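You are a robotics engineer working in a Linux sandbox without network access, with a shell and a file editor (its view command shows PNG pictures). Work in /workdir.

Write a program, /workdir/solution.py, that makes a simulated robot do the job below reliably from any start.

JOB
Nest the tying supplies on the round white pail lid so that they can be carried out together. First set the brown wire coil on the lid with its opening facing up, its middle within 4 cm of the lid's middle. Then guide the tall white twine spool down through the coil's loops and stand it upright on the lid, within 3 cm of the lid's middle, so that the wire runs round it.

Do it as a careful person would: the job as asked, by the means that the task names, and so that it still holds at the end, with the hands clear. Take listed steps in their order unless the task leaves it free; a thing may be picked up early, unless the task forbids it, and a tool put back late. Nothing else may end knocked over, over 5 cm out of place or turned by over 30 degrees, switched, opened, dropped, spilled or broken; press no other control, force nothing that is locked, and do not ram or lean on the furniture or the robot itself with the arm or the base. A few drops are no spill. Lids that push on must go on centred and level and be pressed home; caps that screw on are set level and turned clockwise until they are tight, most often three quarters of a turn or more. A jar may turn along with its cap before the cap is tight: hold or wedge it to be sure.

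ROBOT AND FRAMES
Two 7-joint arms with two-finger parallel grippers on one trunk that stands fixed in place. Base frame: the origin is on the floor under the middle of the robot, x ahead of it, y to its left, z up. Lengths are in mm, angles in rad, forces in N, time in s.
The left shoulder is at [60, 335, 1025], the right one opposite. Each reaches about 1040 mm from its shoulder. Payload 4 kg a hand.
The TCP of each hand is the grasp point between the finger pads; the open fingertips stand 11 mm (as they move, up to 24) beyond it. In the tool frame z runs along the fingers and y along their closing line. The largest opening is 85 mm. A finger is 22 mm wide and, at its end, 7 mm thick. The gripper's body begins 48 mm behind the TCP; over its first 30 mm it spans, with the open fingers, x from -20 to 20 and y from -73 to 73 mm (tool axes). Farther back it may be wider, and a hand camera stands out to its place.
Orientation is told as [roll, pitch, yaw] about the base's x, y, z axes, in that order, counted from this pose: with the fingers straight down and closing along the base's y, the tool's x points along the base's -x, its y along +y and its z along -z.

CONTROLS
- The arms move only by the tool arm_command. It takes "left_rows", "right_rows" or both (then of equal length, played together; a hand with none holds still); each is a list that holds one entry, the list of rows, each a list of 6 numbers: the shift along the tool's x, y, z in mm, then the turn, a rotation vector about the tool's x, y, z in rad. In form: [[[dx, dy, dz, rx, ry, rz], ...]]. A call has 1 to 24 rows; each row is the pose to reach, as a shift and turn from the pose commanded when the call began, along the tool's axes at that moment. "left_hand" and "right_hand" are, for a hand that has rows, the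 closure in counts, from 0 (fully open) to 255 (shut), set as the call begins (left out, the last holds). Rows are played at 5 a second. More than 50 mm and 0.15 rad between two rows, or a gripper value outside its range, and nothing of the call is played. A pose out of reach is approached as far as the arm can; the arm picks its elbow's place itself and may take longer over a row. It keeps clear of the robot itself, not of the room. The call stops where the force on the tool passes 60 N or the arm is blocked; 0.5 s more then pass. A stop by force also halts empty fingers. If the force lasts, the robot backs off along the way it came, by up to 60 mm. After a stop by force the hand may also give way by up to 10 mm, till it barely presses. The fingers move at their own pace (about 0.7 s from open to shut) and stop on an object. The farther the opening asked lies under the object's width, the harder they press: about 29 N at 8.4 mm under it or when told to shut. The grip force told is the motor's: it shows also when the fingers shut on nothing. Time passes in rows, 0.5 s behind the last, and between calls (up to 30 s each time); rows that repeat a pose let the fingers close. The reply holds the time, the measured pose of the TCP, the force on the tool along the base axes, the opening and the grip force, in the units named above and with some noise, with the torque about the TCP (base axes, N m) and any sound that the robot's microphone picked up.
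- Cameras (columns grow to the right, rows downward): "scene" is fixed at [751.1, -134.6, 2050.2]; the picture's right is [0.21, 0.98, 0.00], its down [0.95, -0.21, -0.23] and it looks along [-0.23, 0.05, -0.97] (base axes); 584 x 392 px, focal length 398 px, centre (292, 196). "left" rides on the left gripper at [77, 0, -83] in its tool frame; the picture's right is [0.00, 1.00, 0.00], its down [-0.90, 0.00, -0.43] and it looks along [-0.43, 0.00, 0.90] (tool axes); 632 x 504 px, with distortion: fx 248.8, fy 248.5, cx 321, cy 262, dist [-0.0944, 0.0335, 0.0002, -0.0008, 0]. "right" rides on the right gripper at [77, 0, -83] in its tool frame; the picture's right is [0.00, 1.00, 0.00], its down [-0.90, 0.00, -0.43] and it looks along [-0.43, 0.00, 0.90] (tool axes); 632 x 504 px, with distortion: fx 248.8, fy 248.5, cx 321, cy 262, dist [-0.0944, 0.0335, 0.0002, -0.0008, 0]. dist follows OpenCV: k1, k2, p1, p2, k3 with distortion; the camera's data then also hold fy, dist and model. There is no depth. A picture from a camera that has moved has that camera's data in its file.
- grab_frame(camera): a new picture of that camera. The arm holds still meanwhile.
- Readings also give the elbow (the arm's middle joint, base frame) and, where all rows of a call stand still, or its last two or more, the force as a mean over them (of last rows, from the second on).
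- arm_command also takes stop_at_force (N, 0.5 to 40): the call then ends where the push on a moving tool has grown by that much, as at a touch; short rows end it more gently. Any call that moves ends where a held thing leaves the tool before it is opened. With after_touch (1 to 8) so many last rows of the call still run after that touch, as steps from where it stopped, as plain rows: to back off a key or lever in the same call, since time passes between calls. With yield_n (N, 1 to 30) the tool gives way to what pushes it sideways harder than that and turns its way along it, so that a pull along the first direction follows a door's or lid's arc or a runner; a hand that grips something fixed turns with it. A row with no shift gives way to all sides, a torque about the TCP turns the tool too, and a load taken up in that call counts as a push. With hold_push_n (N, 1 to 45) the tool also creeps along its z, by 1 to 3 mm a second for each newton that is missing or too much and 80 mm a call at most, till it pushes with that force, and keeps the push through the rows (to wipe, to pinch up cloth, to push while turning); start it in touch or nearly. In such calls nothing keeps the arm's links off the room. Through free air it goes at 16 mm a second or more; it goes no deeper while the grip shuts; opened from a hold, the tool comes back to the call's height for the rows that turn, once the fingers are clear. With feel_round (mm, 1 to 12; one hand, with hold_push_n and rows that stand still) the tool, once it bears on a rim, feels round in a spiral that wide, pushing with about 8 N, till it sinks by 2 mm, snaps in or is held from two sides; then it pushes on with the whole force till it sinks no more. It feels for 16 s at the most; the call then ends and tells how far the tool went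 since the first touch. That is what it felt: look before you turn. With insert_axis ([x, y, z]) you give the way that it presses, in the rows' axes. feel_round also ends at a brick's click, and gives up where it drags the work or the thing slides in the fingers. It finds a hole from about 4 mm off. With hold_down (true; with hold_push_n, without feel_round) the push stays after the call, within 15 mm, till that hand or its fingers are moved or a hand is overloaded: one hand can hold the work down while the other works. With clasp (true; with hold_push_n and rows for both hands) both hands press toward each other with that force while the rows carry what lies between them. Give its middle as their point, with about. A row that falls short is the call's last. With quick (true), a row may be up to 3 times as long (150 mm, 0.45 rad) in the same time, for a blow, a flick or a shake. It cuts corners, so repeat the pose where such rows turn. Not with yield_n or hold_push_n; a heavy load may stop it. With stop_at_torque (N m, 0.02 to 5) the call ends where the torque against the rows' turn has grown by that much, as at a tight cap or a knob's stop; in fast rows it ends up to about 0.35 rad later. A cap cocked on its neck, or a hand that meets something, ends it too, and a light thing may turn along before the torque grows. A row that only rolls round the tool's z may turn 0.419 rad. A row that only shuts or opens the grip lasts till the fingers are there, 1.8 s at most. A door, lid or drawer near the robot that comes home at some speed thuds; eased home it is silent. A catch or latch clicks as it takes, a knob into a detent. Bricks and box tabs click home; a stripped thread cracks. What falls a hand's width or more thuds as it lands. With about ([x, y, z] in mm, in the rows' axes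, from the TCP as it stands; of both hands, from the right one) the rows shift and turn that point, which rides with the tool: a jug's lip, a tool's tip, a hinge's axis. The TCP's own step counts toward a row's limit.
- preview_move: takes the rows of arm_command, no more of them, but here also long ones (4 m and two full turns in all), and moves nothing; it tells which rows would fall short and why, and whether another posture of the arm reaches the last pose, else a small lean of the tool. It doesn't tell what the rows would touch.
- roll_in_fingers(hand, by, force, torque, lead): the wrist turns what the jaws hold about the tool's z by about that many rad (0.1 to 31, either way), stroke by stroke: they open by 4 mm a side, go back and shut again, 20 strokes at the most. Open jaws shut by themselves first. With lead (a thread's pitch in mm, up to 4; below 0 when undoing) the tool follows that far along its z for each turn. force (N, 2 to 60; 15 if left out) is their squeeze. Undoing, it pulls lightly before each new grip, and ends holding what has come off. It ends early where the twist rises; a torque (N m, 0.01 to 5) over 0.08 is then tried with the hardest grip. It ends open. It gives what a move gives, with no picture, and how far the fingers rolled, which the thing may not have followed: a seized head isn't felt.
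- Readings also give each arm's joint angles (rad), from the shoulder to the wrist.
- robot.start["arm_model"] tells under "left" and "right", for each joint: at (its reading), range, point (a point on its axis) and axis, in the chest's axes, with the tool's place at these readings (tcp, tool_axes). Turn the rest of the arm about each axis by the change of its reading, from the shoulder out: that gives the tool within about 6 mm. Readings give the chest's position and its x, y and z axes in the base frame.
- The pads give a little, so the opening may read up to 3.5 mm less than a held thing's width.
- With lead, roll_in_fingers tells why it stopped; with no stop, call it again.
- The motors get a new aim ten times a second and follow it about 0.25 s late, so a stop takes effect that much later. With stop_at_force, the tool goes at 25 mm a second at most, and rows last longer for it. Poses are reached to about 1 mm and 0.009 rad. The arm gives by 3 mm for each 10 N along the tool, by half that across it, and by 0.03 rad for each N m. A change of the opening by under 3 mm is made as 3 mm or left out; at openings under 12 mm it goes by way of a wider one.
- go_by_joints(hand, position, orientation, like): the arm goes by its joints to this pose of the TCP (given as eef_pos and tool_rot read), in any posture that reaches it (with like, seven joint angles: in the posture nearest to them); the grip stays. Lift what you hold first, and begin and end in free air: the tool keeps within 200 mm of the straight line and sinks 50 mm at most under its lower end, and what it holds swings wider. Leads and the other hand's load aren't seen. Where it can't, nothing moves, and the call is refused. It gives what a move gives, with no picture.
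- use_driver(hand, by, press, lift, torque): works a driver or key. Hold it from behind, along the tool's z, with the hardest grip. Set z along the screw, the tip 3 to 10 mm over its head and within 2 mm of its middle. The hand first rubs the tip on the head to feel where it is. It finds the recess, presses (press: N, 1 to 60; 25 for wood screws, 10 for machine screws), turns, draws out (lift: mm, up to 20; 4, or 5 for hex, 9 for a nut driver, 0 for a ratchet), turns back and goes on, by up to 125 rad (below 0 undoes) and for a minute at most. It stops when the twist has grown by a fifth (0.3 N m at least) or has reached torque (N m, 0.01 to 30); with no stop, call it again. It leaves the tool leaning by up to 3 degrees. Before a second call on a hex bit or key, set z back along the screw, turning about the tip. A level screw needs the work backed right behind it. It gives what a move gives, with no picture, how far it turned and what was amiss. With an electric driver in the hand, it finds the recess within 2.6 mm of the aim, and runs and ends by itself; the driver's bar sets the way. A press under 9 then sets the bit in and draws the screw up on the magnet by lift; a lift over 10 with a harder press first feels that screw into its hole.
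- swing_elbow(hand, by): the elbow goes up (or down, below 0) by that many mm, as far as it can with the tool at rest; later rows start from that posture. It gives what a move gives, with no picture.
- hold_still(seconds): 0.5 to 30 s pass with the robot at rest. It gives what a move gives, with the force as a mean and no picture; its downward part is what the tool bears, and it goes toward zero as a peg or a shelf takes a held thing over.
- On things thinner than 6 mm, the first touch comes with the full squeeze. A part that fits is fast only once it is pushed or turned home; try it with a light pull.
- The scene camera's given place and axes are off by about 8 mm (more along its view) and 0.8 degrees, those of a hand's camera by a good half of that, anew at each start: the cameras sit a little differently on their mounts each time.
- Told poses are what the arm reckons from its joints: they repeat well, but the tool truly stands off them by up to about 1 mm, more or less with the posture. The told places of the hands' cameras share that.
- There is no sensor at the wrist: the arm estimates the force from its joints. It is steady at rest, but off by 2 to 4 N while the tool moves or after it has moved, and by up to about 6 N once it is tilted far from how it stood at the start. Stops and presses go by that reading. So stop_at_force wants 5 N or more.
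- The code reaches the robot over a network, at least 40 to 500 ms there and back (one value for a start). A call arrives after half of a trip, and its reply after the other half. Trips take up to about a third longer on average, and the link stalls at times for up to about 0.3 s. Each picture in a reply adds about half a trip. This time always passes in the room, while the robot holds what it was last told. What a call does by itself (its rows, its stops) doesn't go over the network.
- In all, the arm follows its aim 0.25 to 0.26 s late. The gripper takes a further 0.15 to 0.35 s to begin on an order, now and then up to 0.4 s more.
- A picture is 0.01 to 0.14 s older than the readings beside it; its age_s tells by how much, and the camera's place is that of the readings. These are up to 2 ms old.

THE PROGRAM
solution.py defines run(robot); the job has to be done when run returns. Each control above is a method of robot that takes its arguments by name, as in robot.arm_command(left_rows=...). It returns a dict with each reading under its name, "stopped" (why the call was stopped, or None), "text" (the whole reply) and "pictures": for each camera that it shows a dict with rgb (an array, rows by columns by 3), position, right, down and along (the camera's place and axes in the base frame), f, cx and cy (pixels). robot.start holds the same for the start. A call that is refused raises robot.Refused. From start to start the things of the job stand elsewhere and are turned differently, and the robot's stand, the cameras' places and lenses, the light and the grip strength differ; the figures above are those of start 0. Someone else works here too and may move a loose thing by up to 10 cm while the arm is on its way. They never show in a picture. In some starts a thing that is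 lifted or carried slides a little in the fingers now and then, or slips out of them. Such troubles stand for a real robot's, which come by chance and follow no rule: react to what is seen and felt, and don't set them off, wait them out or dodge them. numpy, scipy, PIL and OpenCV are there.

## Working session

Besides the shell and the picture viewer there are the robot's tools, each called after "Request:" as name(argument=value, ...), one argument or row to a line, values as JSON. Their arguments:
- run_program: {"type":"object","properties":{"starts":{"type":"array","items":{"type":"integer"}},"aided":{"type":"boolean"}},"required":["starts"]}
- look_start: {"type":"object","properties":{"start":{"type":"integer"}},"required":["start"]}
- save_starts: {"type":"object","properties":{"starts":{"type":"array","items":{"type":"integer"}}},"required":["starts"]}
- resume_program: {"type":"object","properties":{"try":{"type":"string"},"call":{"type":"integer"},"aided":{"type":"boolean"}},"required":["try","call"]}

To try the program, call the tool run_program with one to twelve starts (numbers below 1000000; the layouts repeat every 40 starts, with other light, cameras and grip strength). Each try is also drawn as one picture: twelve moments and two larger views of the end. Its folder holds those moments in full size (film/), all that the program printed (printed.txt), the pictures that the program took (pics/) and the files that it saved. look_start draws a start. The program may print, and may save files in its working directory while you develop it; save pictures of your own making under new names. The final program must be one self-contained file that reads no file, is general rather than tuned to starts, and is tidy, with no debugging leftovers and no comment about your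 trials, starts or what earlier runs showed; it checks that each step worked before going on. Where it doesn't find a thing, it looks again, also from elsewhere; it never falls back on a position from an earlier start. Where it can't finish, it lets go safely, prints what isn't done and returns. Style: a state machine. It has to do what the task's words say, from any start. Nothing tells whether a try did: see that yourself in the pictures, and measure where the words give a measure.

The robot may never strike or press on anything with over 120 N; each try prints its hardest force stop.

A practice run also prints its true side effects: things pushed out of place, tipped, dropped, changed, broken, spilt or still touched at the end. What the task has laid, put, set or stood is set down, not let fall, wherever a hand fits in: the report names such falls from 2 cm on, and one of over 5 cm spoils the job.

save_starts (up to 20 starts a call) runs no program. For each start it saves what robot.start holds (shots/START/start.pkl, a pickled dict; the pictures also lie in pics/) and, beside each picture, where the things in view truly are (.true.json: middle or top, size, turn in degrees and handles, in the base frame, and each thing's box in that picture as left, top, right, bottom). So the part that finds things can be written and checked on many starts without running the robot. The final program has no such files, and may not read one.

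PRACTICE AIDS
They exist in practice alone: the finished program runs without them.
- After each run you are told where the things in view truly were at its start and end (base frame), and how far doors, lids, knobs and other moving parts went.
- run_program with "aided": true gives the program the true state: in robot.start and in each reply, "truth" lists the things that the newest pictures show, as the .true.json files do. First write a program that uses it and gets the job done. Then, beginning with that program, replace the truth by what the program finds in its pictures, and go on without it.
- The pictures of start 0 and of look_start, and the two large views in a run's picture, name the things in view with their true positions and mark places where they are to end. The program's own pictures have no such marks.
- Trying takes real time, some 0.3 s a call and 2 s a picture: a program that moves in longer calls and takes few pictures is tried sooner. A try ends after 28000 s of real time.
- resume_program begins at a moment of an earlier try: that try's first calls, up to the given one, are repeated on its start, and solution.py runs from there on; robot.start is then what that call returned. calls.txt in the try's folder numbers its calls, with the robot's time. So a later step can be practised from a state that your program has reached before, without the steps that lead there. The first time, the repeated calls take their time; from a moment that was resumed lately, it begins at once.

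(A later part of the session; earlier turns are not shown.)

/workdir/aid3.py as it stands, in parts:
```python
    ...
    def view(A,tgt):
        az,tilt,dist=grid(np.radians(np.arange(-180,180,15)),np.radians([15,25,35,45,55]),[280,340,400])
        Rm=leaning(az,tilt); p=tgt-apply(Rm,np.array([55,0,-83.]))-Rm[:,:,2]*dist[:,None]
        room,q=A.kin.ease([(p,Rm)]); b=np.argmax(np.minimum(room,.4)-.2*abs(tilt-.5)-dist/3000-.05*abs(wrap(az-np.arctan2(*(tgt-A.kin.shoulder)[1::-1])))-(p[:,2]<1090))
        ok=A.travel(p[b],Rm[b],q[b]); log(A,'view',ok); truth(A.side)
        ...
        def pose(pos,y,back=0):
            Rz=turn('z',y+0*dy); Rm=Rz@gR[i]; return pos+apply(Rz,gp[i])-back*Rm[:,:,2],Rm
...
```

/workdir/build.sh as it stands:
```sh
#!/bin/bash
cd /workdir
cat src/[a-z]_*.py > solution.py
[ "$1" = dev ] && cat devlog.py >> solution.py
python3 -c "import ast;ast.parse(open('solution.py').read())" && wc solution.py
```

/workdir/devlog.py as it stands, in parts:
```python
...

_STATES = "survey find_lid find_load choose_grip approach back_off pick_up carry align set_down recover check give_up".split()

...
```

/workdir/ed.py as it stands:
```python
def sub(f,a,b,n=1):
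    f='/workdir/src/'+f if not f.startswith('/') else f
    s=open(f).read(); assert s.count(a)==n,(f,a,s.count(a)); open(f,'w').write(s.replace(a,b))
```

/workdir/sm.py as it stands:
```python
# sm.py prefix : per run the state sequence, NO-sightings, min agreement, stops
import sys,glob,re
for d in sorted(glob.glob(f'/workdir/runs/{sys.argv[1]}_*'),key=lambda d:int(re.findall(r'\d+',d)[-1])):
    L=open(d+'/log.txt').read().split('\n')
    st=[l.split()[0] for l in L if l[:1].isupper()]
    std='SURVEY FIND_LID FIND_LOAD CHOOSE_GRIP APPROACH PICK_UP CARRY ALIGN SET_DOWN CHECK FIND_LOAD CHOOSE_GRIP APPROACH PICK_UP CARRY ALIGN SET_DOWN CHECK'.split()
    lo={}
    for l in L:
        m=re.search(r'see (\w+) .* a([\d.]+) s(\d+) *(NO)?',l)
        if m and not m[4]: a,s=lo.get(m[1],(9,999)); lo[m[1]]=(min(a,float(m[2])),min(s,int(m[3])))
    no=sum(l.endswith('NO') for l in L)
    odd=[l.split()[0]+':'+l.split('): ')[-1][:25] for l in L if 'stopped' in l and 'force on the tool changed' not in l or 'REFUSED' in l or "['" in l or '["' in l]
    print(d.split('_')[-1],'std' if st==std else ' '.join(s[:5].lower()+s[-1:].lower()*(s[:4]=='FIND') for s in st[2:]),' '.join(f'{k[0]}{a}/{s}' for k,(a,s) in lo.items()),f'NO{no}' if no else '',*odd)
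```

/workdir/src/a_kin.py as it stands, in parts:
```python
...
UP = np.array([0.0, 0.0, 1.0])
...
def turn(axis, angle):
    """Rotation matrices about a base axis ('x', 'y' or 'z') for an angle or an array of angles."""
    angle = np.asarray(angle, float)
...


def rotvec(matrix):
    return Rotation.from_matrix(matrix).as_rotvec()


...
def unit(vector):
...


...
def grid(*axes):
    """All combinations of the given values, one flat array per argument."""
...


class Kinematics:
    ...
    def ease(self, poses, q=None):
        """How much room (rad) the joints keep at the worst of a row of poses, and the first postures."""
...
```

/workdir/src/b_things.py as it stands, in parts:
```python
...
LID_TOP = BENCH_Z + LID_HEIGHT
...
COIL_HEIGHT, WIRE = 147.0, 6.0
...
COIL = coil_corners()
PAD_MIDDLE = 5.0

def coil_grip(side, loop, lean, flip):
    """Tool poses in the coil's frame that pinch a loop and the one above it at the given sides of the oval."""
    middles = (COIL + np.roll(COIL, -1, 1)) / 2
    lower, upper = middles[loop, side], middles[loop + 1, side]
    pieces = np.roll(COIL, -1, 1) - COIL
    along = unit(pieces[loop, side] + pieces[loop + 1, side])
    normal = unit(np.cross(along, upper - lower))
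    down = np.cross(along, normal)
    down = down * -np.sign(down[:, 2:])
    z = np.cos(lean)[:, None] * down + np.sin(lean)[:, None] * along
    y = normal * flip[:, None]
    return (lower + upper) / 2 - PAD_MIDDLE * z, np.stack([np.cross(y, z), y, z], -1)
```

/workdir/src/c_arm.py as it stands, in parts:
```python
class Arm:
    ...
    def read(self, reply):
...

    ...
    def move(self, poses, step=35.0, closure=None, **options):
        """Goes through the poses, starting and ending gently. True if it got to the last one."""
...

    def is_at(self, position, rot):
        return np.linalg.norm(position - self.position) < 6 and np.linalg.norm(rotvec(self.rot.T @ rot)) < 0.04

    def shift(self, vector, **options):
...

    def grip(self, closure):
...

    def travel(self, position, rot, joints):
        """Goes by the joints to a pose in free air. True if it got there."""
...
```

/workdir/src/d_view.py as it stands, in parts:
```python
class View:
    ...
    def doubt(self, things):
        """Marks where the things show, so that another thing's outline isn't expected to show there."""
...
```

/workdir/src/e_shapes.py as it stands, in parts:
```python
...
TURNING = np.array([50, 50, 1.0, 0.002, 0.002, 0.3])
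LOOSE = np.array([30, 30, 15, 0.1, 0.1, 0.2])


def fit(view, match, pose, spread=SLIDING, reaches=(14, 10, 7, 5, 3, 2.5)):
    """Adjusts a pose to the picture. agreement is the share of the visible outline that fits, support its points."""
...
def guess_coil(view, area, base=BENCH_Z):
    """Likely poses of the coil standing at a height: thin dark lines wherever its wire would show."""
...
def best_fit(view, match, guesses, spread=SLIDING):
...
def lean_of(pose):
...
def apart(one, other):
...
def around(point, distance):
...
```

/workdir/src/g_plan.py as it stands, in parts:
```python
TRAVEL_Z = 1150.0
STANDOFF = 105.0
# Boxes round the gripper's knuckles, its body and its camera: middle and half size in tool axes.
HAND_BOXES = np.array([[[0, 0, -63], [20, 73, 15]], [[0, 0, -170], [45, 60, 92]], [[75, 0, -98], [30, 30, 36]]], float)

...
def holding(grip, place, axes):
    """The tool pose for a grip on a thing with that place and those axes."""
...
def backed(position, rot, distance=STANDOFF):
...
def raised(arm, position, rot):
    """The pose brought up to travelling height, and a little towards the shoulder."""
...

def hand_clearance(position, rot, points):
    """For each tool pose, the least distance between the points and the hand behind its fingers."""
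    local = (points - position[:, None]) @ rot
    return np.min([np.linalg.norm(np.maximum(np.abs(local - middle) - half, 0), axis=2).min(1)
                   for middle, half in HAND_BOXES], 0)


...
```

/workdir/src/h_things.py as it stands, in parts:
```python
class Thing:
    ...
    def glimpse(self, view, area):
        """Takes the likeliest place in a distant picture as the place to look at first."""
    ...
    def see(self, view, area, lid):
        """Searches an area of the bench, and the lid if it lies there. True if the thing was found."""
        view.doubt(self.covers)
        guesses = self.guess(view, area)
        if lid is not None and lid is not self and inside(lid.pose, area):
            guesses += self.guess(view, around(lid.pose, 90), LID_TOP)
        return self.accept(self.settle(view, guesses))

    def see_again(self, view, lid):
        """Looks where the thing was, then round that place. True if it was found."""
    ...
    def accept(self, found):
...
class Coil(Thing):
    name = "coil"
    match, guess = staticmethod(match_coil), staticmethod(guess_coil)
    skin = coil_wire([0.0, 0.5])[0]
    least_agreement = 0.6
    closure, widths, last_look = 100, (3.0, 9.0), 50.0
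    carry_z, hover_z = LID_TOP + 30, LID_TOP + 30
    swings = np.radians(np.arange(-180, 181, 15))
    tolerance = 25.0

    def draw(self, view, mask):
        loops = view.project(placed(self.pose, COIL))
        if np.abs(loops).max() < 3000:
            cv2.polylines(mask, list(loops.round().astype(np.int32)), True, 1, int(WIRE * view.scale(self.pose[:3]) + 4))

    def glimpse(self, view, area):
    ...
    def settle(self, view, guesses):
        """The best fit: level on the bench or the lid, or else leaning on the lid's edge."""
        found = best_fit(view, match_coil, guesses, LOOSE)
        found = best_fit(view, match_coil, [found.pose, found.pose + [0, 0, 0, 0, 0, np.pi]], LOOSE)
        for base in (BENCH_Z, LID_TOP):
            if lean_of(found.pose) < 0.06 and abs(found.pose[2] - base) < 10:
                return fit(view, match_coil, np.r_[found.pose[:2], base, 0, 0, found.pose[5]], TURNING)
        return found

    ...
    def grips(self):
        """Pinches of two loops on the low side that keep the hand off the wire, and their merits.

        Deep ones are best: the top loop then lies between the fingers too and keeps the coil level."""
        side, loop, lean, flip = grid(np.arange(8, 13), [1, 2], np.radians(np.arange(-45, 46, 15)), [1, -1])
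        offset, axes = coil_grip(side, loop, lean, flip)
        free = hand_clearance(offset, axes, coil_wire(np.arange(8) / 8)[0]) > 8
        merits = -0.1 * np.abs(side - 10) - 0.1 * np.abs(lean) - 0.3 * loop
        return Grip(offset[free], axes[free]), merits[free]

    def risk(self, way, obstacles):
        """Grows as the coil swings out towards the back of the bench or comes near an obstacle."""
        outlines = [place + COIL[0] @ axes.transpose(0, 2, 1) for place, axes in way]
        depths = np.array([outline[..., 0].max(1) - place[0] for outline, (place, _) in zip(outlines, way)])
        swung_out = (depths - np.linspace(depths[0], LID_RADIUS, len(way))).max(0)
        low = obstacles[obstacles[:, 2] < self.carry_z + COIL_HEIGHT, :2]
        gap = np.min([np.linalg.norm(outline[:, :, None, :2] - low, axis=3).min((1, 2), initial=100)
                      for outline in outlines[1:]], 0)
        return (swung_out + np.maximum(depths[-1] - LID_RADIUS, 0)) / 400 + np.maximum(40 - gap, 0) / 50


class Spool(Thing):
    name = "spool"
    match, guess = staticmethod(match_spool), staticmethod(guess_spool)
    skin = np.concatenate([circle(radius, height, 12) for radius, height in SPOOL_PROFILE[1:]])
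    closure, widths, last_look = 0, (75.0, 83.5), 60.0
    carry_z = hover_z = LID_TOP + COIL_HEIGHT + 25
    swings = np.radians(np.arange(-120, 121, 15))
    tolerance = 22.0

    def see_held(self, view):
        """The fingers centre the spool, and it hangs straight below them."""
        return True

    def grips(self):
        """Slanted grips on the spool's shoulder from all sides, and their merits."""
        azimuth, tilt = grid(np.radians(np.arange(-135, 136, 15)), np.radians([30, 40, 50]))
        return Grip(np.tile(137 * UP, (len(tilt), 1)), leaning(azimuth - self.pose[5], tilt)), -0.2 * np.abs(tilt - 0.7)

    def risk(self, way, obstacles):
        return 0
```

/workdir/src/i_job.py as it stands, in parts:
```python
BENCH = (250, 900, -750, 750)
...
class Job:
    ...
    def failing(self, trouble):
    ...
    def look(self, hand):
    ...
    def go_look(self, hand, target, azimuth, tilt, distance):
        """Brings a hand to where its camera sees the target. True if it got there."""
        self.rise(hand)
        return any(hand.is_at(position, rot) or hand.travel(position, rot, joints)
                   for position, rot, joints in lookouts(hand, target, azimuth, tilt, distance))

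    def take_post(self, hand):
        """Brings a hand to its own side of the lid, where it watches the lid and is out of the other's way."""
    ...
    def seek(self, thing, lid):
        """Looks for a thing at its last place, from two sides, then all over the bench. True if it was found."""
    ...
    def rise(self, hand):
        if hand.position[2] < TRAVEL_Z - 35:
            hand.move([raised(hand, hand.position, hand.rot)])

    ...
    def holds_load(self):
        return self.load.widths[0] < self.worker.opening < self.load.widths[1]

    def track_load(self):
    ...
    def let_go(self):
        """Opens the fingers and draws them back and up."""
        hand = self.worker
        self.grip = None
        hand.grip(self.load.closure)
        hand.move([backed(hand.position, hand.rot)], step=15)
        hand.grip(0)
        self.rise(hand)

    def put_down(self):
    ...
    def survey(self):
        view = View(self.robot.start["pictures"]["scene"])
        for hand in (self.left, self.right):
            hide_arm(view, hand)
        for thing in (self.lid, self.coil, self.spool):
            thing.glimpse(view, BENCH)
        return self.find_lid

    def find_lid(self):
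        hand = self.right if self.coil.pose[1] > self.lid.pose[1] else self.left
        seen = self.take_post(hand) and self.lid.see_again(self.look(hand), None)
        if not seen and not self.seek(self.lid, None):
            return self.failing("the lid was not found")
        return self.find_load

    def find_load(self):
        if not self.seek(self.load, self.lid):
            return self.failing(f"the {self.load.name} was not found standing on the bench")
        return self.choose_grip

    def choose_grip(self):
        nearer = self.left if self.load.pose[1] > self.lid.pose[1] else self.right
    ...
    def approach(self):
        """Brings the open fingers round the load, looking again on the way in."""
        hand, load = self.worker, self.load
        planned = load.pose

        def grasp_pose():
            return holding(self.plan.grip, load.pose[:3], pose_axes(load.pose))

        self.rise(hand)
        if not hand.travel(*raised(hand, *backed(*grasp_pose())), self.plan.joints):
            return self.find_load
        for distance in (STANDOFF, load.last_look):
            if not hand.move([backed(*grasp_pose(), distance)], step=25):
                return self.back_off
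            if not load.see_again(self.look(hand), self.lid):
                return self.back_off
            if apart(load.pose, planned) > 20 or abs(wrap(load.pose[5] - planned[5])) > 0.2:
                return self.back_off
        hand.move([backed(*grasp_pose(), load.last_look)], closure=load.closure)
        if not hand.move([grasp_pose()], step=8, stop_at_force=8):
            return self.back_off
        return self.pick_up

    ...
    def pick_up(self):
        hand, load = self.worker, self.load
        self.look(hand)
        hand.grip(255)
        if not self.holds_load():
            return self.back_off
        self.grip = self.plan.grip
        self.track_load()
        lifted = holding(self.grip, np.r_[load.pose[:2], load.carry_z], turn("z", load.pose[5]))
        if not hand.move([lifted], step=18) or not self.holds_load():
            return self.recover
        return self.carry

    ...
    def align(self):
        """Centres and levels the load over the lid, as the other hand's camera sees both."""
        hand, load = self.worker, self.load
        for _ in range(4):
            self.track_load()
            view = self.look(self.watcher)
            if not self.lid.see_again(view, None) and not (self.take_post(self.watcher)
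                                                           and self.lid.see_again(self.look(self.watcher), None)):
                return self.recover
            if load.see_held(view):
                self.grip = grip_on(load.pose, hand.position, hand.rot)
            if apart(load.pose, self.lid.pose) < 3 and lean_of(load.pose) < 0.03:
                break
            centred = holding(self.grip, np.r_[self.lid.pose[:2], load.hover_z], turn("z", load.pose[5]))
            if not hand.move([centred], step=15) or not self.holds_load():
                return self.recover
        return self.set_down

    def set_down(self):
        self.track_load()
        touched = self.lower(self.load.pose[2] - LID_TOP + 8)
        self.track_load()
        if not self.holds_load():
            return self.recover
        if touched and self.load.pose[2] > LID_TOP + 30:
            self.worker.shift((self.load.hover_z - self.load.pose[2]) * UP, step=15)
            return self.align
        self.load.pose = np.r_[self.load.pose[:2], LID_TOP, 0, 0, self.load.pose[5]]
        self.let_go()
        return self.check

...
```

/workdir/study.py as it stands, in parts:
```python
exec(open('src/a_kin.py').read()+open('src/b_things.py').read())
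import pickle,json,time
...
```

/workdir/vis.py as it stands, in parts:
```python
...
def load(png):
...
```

View /workdir/a.png

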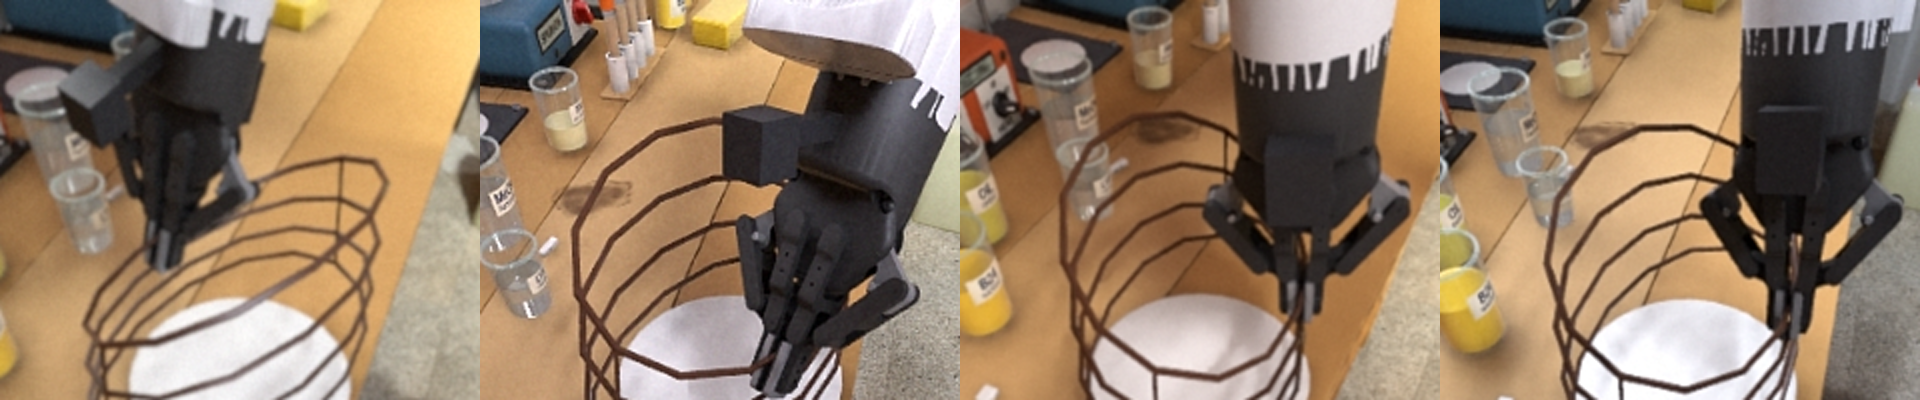

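```bash
cd /workdir && python3 - <<'E'
from ed import sub
sub('g_plan.py','[[75, 0, -98], [30, 30, 36]]','[[73, 0, -100], [28, 20, 26]]')
sub('h_things.py','[0]) > 8','[0]) > 6')
sub('h_things.py','''        view.doubt(self.covers)
        found = fit(view, match_coil, self.pose, LOOSE)
        if found.agreement < 0.75:
            found = best_fit(view, match_coil, [found.pose, *guess_coil(view, around(self.pose, 110), self.pose[2])],
                             LOOSE)
        return self.accept(found)
''','''        view.doubt(self.covers)
        found = fit(view, match_coil, self.pose, LOOSE)
        if found.agreement < 0.9:
            starts = [self.pose, *guess_coil(view, around(self.pose, 110), self.pose[2])[:2]]
            found = best_fit(view, match_coil, [start + jolt for start in starts for jolt in JOLTS], LOOSE)
        return self.accept(found)
''')
sub('h_things.py','''        found = best_fit(view, match_coil, guesses, LOOSE)
        found = best_fit(view, match_coil, [found.pose, found.pose + [0, 0, 0, 0, 0, np.pi]], LOOSE)
''','''        found = best_fit(view, match_coil, guesses, LOOSE)
        if found.agreement < 0.9:
            starts = [found.pose, found.pose + [0, 0, 0, 0, 0, np.pi]]
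            found = best_fit(view, match_coil, [start + jolt for start in starts for jolt in JOLTS], LOOSE)
''')
sub('e_shapes.py','''LOOSE = np.array([30, 30, 15, 0.1, 0.1, 0.2])
''','''LOOSE = np.array([30, 30, 15, 0.1, 0.1, 0.2])
# Changes of height and lean that get a fit out of matching the wrong loops of the coil.
JOLTS = np.array([[0, 0, z, x, y, 0] for z in (0, -14, 14) for x, y in ((0, 0), (0.15, 0), (-0.15, 0), (0, 0.15), (0, -0.15))])
''')
sub('h_things.py','''    closure, widths, last_look = 100, (3.0, 9.0), 50.0
    carry_z, hover_z = LID_TOP + 30, LID_TOP + 30
''','''    closure, last_look = 100, 72.0
    gripped_width, least_width = (3.0, 8.0), 3.0
    carry_z = LID_TOP + 40
''')
sub('h_things.py','''    closure, widths, last_look = 0, (75.0, 83.5), 60.0
    carry_z = hover_z = LID_TOP + COIL_HEIGHT + 25
''','''    least_support = 45
    closure, last_look = 0, 60.0
    gripped_width, least_width = (76.0, 83.5), 55.0
    carry_z = LID_TOP + COIL_HEIGHT + 30
''')
sub('g_plan.py','STANDOFF = 105.0','STANDOFF = 120.0')
sub('g_plan.py','''def hand_clearance(''','''def way_up(arm):
    """Poses that bring a hand straight up and on to travelling height, leaning it no more than its joints need."""
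    x, y, pull = grid([0, -0.3, 0.3], [0, -0.3, 0.3], [1.0, 0.0, -0.6])
    rot = Rotation.from_rotvec(np.stack([x, y, 0 * x], 1)).as_matrix() @ arm.rot
    way = raised(arm, arm.position, arm.rot)[0] - arm.position
    position = arm.position + way * np.stack([pull, pull, np.ones(len(pull))], 1)
    room, _ = arm.kin.ease([(position, rot)], arm.joints)
    best = np.argmax(np.minimum(room, 0.1) - 0.1 * np.hypot(x, y) + 0.01 * pull)
    return [(arm.position + max(way[2] - 100, 1) * UP, arm.rot), (position[best], rot[best])]


def hand_clearance(''')
sub('i_job.py','''            hand.move([raised(hand, hand.position, hand.rot)])''','''            hand.move(way_up(hand))''')
sub('i_job.py','''        return any(hand.is_at(position, rot) or hand.travel(position, rot, joints)
''','''        return any(hand.is_at(position, rot, slack=5) or hand.travel(position, rot, joints)
''')
sub('c_arm.py','''    def is_at(self, position, rot):
        return np.linalg.norm(position - self.position) < 6 and np.linalg.norm(rotvec(self.rot.T @ rot)) < 0.04
''','''    def is_at(self, position, rot, slack=1):
        return (np.linalg.norm(position - self.position) < 6 * slack
                and np.linalg.norm(rotvec(self.rot.T @ rot)) < 0.04 * slack)
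''')
sub('i_job.py','''        return self.load.widths[0] < self.worker.opening < self.load.widths[1]
''','''        return self.worker.opening > self.load.least_width
''')
sub('i_job.py','''        hand.grip(0)
        self.rise(hand)
''','''        self.rise(hand)
        if self.load.closure:
            hand.grip(0)
''')
sub('i_job.py','''        hand.grip(255)
        if not self.holds_load():
''','''        hand.grip(255)
        if not load.gripped_width[0] < hand.opening < load.gripped_width[1]:
''')
sub('i_job.py','''        hand.move([backed(*grasp_pose(), load.last_look)], closure=load.closure)
''','''        if load.closure or not hand.is_at(*backed(*grasp_pose(), load.last_look), slack=0.25):
            hand.move([backed(*grasp_pose(), load.last_look)], closure=load.closure)
''')
sub('i_job.py','''        """Centres and levels the load over the lid, as the other hand's camera sees both."""''','''        """Centres the load over the lid, as the other hand's camera sees both."""''')
sub('i_job.py','''            if apart(load.pose, self.lid.pose) < 3 and lean_of(load.pose) < 0.03:
                break
            centred = holding(self.grip, np.r_[self.lid.pose[:2], load.hover_z], turn("z", load.pose[5]))
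            if not hand.move([centred], step=15) or not self.holds_load():
                return self.recover
''','''            centred, _ = holding(self.grip, np.r_[self.lid.pose[:2], load.carry_z], turn("z", load.pose[5]))
            if apart(centred, hand.position) < 3:
                break
            if not hand.shift(centred - hand.position, step=15) or not self.holds_load():
                return self.recover
''')
sub('i_job.py','''        if touched and self.load.pose[2] > LID_TOP + 30:
            self.worker.shift((self.load.hover_z''','''        if touched and self.load.pose[2] > LID_TOP + 40:
            self.worker.shift((self.load.carry_z''')
sub('i_job.py','''            thing.glimpse(view, BENCH)
        return self.find_lid
''','''            thing.glimpse(view, BENCH)
        return self.find_lid
''')
sub('i_job.py','''        hand = self.right if self.coil.pose[1] > self.lid.pose[1] else self.left
        seen = self.take_post(hand) and self.lid.see_again(self.look(hand), None)
        if not seen and not self.seek(self.lid, None):
            return self.failing("the lid was not found")
        return self.find_load
''','''        hand = self.right if self.coil.pose[1] > self.lid.pose[1] else self.left
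        seen = self.take_post(hand) and self.lid.see_again(self.look(hand), None)
        if not seen and not self.seek(self.lid, None):
            return self.failing("the lid was not found")
        return self.find_spool

    def find_spool(self):
        """The spool's place is needed early, to keep the coil and the hand clear of it."""
        if not self.seek(self.spool, self.lid):
            return self.failing("the spool was not found standing on the bench")
        return self.find_load
''')
s=open('devlog.py').read().replace('survey find_lid','survey find_lid find_spool'); open('devlog.py','w').write(s)
s=open('sm.py').read().replace('FIND_LID FIND_LOAD','FIND_LID FIND_SPOOL FIND_LOAD'); open('sm.py','w').write(s)
E
python3 ev3.py $(seq 0 29) | cut -d' ' -f1,6- | sed 's/  */ /g; s/\[ /[/g'
```

```text
0 coil grip [-57. -69. 73.] z [0.36 -0.25 -0.9 ] swing 0 end 66 spool az -30 tilt 30 swing 0 0.9
1 coil grip [-1. -82. 45.] z [0.26 -0.15 -0.95] swing 105 end 73 spool az -15 tilt 30 swing 0 0.9
2 coil grip [-57. -74. 47.] z [-0.34 -0.06 -0.94] swing 0 end -114 spool az -45 tilt 40 swing -15 0.9
3 coil grip [-1. -82. 45.] z [0.26 -0.15 -0.95] swing 75 end 20 spool az -45 tilt 40 swing -15 0.9
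4 coil grip [1. -82. 45.] z [-0.26 -0.15 -0.95] swing 30 end -113 spool az -60 tilt 40 swing 0 0.9
5 coil grip [-0. -82. 46.] z [-0. -0.15 -0.99] swing -15 end 110 spool az -60 tilt 40 swing -60 0.9
6 coil grip [1. -82. 45.] z [-0.26 -0.15 -0.95] swing 30 end -114 spool az -45 tilt 40 swing 0 0.9
7 coil grip [-0. -82. 46.] z [-0. -0.15 -0.99] swing 45 end 68 spool az -60 tilt 30 swing 30 0.9
8 coil grip [-1. -82. 45.] z [0.26 -0.15 -0.95] swing 0 end 70 spool az -15 tilt 30 swing 0 0.9
9 coil grip [-0. -82. 46.] z [-0. -0.15 -0.99] swing 0 end -80 spool az -15 tilt 40 swing 0 0.9
10 coil grip [-0. -82. 46.] z [-0. -0.15 -0.99] swing 0 end 108 spool az -45 tilt 30 swing -75 0.9
11 coil grip [-1. -82. 45.] z [0.26 -0.15 -0.95] swing -30 end -65 spool az -60 tilt 40 swing 60 0.9
12 coil grip [1. -82. 45.] z [-0.26 -0.15 -0.95] swing 60 end -117 spool az -60 tilt 40 swing 0 0.9
13 coil grip [1. -82. 45.] z [-0.26 -0.15 -0.95] swing 0 end -86 spool az 75 tilt 40 swing -45 0.9
14 coil grip [-0. -82. 46.] z [-0. -0.15 -0.99] swing -15 end -72 spool az 45 tilt 40 swing -15 0.9
15 coil grip [-1. -82. 45.] z [0.26 -0.15 -0.95] swing 135 end 70 spool az -15 tilt 30 swing 0 0.9
16 coil grip [1. -82. 45.] z [-0.26 -0.15 -0.95] swing 0 end -109 spool az -45 tilt 30 swing 0 0.9
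17 coil grip [-1. -82. 45.] z [0.26 -0.15 -0.95] swing 0 end -80 spool az -30 tilt 40 swing 0 0.9
18 coil grip [-0. -82. 46.] z [-0. -0.15 -0.99] swing -15 end -59 spool az -45 tilt 30 swing 45 0.9
19 coil grip [-0. -82. 46.] z [-0. -0.15 -0.99] swing -60 end 105 spool az 15 tilt 30 swing 0 0.9
20 coil grip [1. -82. 45.] z [-0.26 -0.15 -0.95] swing 135 end -105 spool az -15 tilt 40 swing 0 0.9
21 coil grip [-1. -82. 45.] z [0.26 -0.15 -0.95] swing 30 end 69 spool az -15 tilt 30 swing 0 0.9
22 coil grip [1. -82. 45.] z [-0.26 -0.15 -0.95] swing 15 end -108 spool az -30 tilt 40 swing 0 0.9
23 coil grip [-0. -82. 46.] z [-0. -0.15 -0.99] swing 45 end -107 spool az -45 tilt 30 swing 0 0.9
24 coil grip [-0. -82. 46.] z [-0. -0.15 -0.99] swing 0 end -83 spool az -30 tilt 30 swing 0 0.9
25 coil grip [-0. -82. 46.] z [-0. -0.15 -0.99] swing -15 end -111 spool az -60 tilt 40 swing 0 0.9
26 coil grip [-0. -82. 46.] z [-0. -0.15 -0.99] swing 15 end 78 spool az -15 tilt 30 swing 0 0.9
27 coil grip [-1. -82. 45.] z [0.26 -0.15 -0.95] swing 0 end -69 spool az -75 tilt 30 swing 60 0.9
28 coil grip [-0. -82. 46.] z [-0. -0.15 -0.99] swing 0 end 95 spool az -0 tilt 30 swing 0 0.9
29 coil grip [-0. -82. 46.] z [-0. -0.15 -0.99] swing 0 end 88 spool az -45 tilt 30 swing 45 0.9
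```

```bash
cd /workdir && python3 - <<'E'
from ed import sub
s=open('src/b_things.py').read()
i=s.index('def coil_grip')
s=s[:i]+'''def coil_grip(side, depth, lean, flip):
    """Tool poses in the coil's frame that pinch its wall at the given sides, by depth below its two upper loops."""
    middles = (COIL + np.roll(COIL, -1, 1)) / 2
    along = unit((np.roll(COIL, -1, 1) - COIL)[2:].mean(0))[side]
    normal = unit(np.cross(along, (middles[3] - middles[2])[side]))
    down = np.cross(along, normal)
    down = down * -np.sign(down[:, 2:])
    z = np.cos(lean)[:, None] * down + np.sin(lean)[:, None] * along
    y = normal * flip[:, None]
    return middles[2:].mean(0)[side] + depth[:, None] * down - PAD_MIDDLE * z, np.stack([np.cross(y, z), y, z], -1)
'''
open('src/b_things.py','w').write(s)
sub('h_things.py','''        """Pinches of two loops on the low side that keep the hand off the wire, and their merits.

        Deep ones are best: the top loop then lies between the fingers too and keeps the coil level."""
        side, loop, lean, flip = grid(np.arange(8, 13), [1, 2], np.radians(np.arange(-45, 46, 15)), [1, -1])
        offset, axes = coil_grip(side, loop, lean, flip)
''','''        """Pinches of the coil's low side that keep the hand off the wire, and their merits.

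        The coil hangs level while two loops lie between the fingers, so deep pinches are best."""
        side, depth, lean, flip = grid(np.arange(8, 13), [4, 14, 24], np.radians(np.arange(-45, 46, 15)), [1, -1])
        offset, axes = coil_grip(side, depth, lean, flip)
''')
sub('h_things.py','- 0.3 * loop','+ depth / 120')
sub('h_things.py','0)) / 400','0)) / 250')
E
python3 ev3.py $(seq 0 29) | cut -d' ' -f1,7- | sed 's/  */ /g; s/\[ /[/g; s/spool.*//' | paste - -; ./build.sh dev
```

```text
0 grip [-3. -80. 56.] z [0.5 -0.13 -0.86] swing 0 end 66 	1 grip [-1. -81. 47.] z [0.26 -0.15 -0.95] swing 105 end 73 
2 grip [-57. -73. 50.] z [-0.38 -0.05 -0.92] swing 0 end -114 	3 grip [104. -50. 57.] z [0.47 0.13 -0.87] swing 0 end -55 
4 grip [1. -81. 47.] z [-0.26 -0.15 -0.95] swing 30 end -113 	5 grip [-0. -81. 47.] z [-0. -0.15 -0.99] swing -15 end 110 
6 grip [1. -81. 47.] z [-0.26 -0.15 -0.95] swing 30 end -114 	7 grip [-0. -81. 47.] z [-0. -0.15 -0.99] swing 60 end 83 
8 grip [-1. -81. 47.] z [0.26 -0.15 -0.95] swing 0 end 70 	9 grip [-0. -81. 47.] z [-0. -0.15 -0.99] swing 0 end -80 
10 grip [-0. -81. 47.] z [-0. -0.15 -0.99] swing 0 end 108 	11 grip [-1. -81. 47.] z [0.26 -0.15 -0.95] swing -30 end -65 
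12 grip [1. -81. 47.] z [-0.26 -0.15 -0.95] swing 60 end -117 	13 grip [1. -81. 47.] z [-0.26 -0.15 -0.95] swing 0 end -86 
14 grip [-0. -81. 47.] z [-0. -0.15 -0.99] swing -15 end -72 	15 grip [-1. -81. 47.] z [0.26 -0.15 -0.95] swing 150 end 85 
16 grip [1. -81. 47.] z [-0.26 -0.15 -0.95] swing 0 end -109 	17 grip [-1. -81. 47.] z [0.26 -0.15 -0.95] swing 0 end -80 
18 grip [-0. -81. 47.] z [-0. -0.15 -0.99] swing -15 end -59 	19 grip [-0. -81. 47.] z [-0. -0.15 -0.99] swing -75 end 90 
20 grip [1. -81. 47.] z [-0.26 -0.15 -0.95] swing 150 end -90 	21 grip [-1. -81. 47.] z [0.26 -0.15 -0.95] swing 30 end 69 
22 grip [1. -81. 47.] z [-0.26 -0.15 -0.95] swing 15 end -108 	23 grip [-0. -81. 47.] z [-0. -0.15 -0.99] swing 45 end -107 
24 grip [-0. -81. 47.] z [-0. -0.15 -0.99] swing 0 end -83 	25 grip [-0. -81. 47.] z [-0. -0.15 -0.99] swing -15 end -111 
26 grip [-0. -81. 47.] z [-0. -0.15 -0.99] swing 15 end 78 	27 grip [-1. -81. 47.] z [0.26 -0.15 -0.95] swing 0 end -69 
28 grip [-0. -81. 47.] z [-0. -0.15 -0.99] swing 0 end 95 	29 grip [-0. -81. 47.] z [-0. -0.15 -0.99] swing 0 end 88 
 1200  6564 55496 solution.py
```

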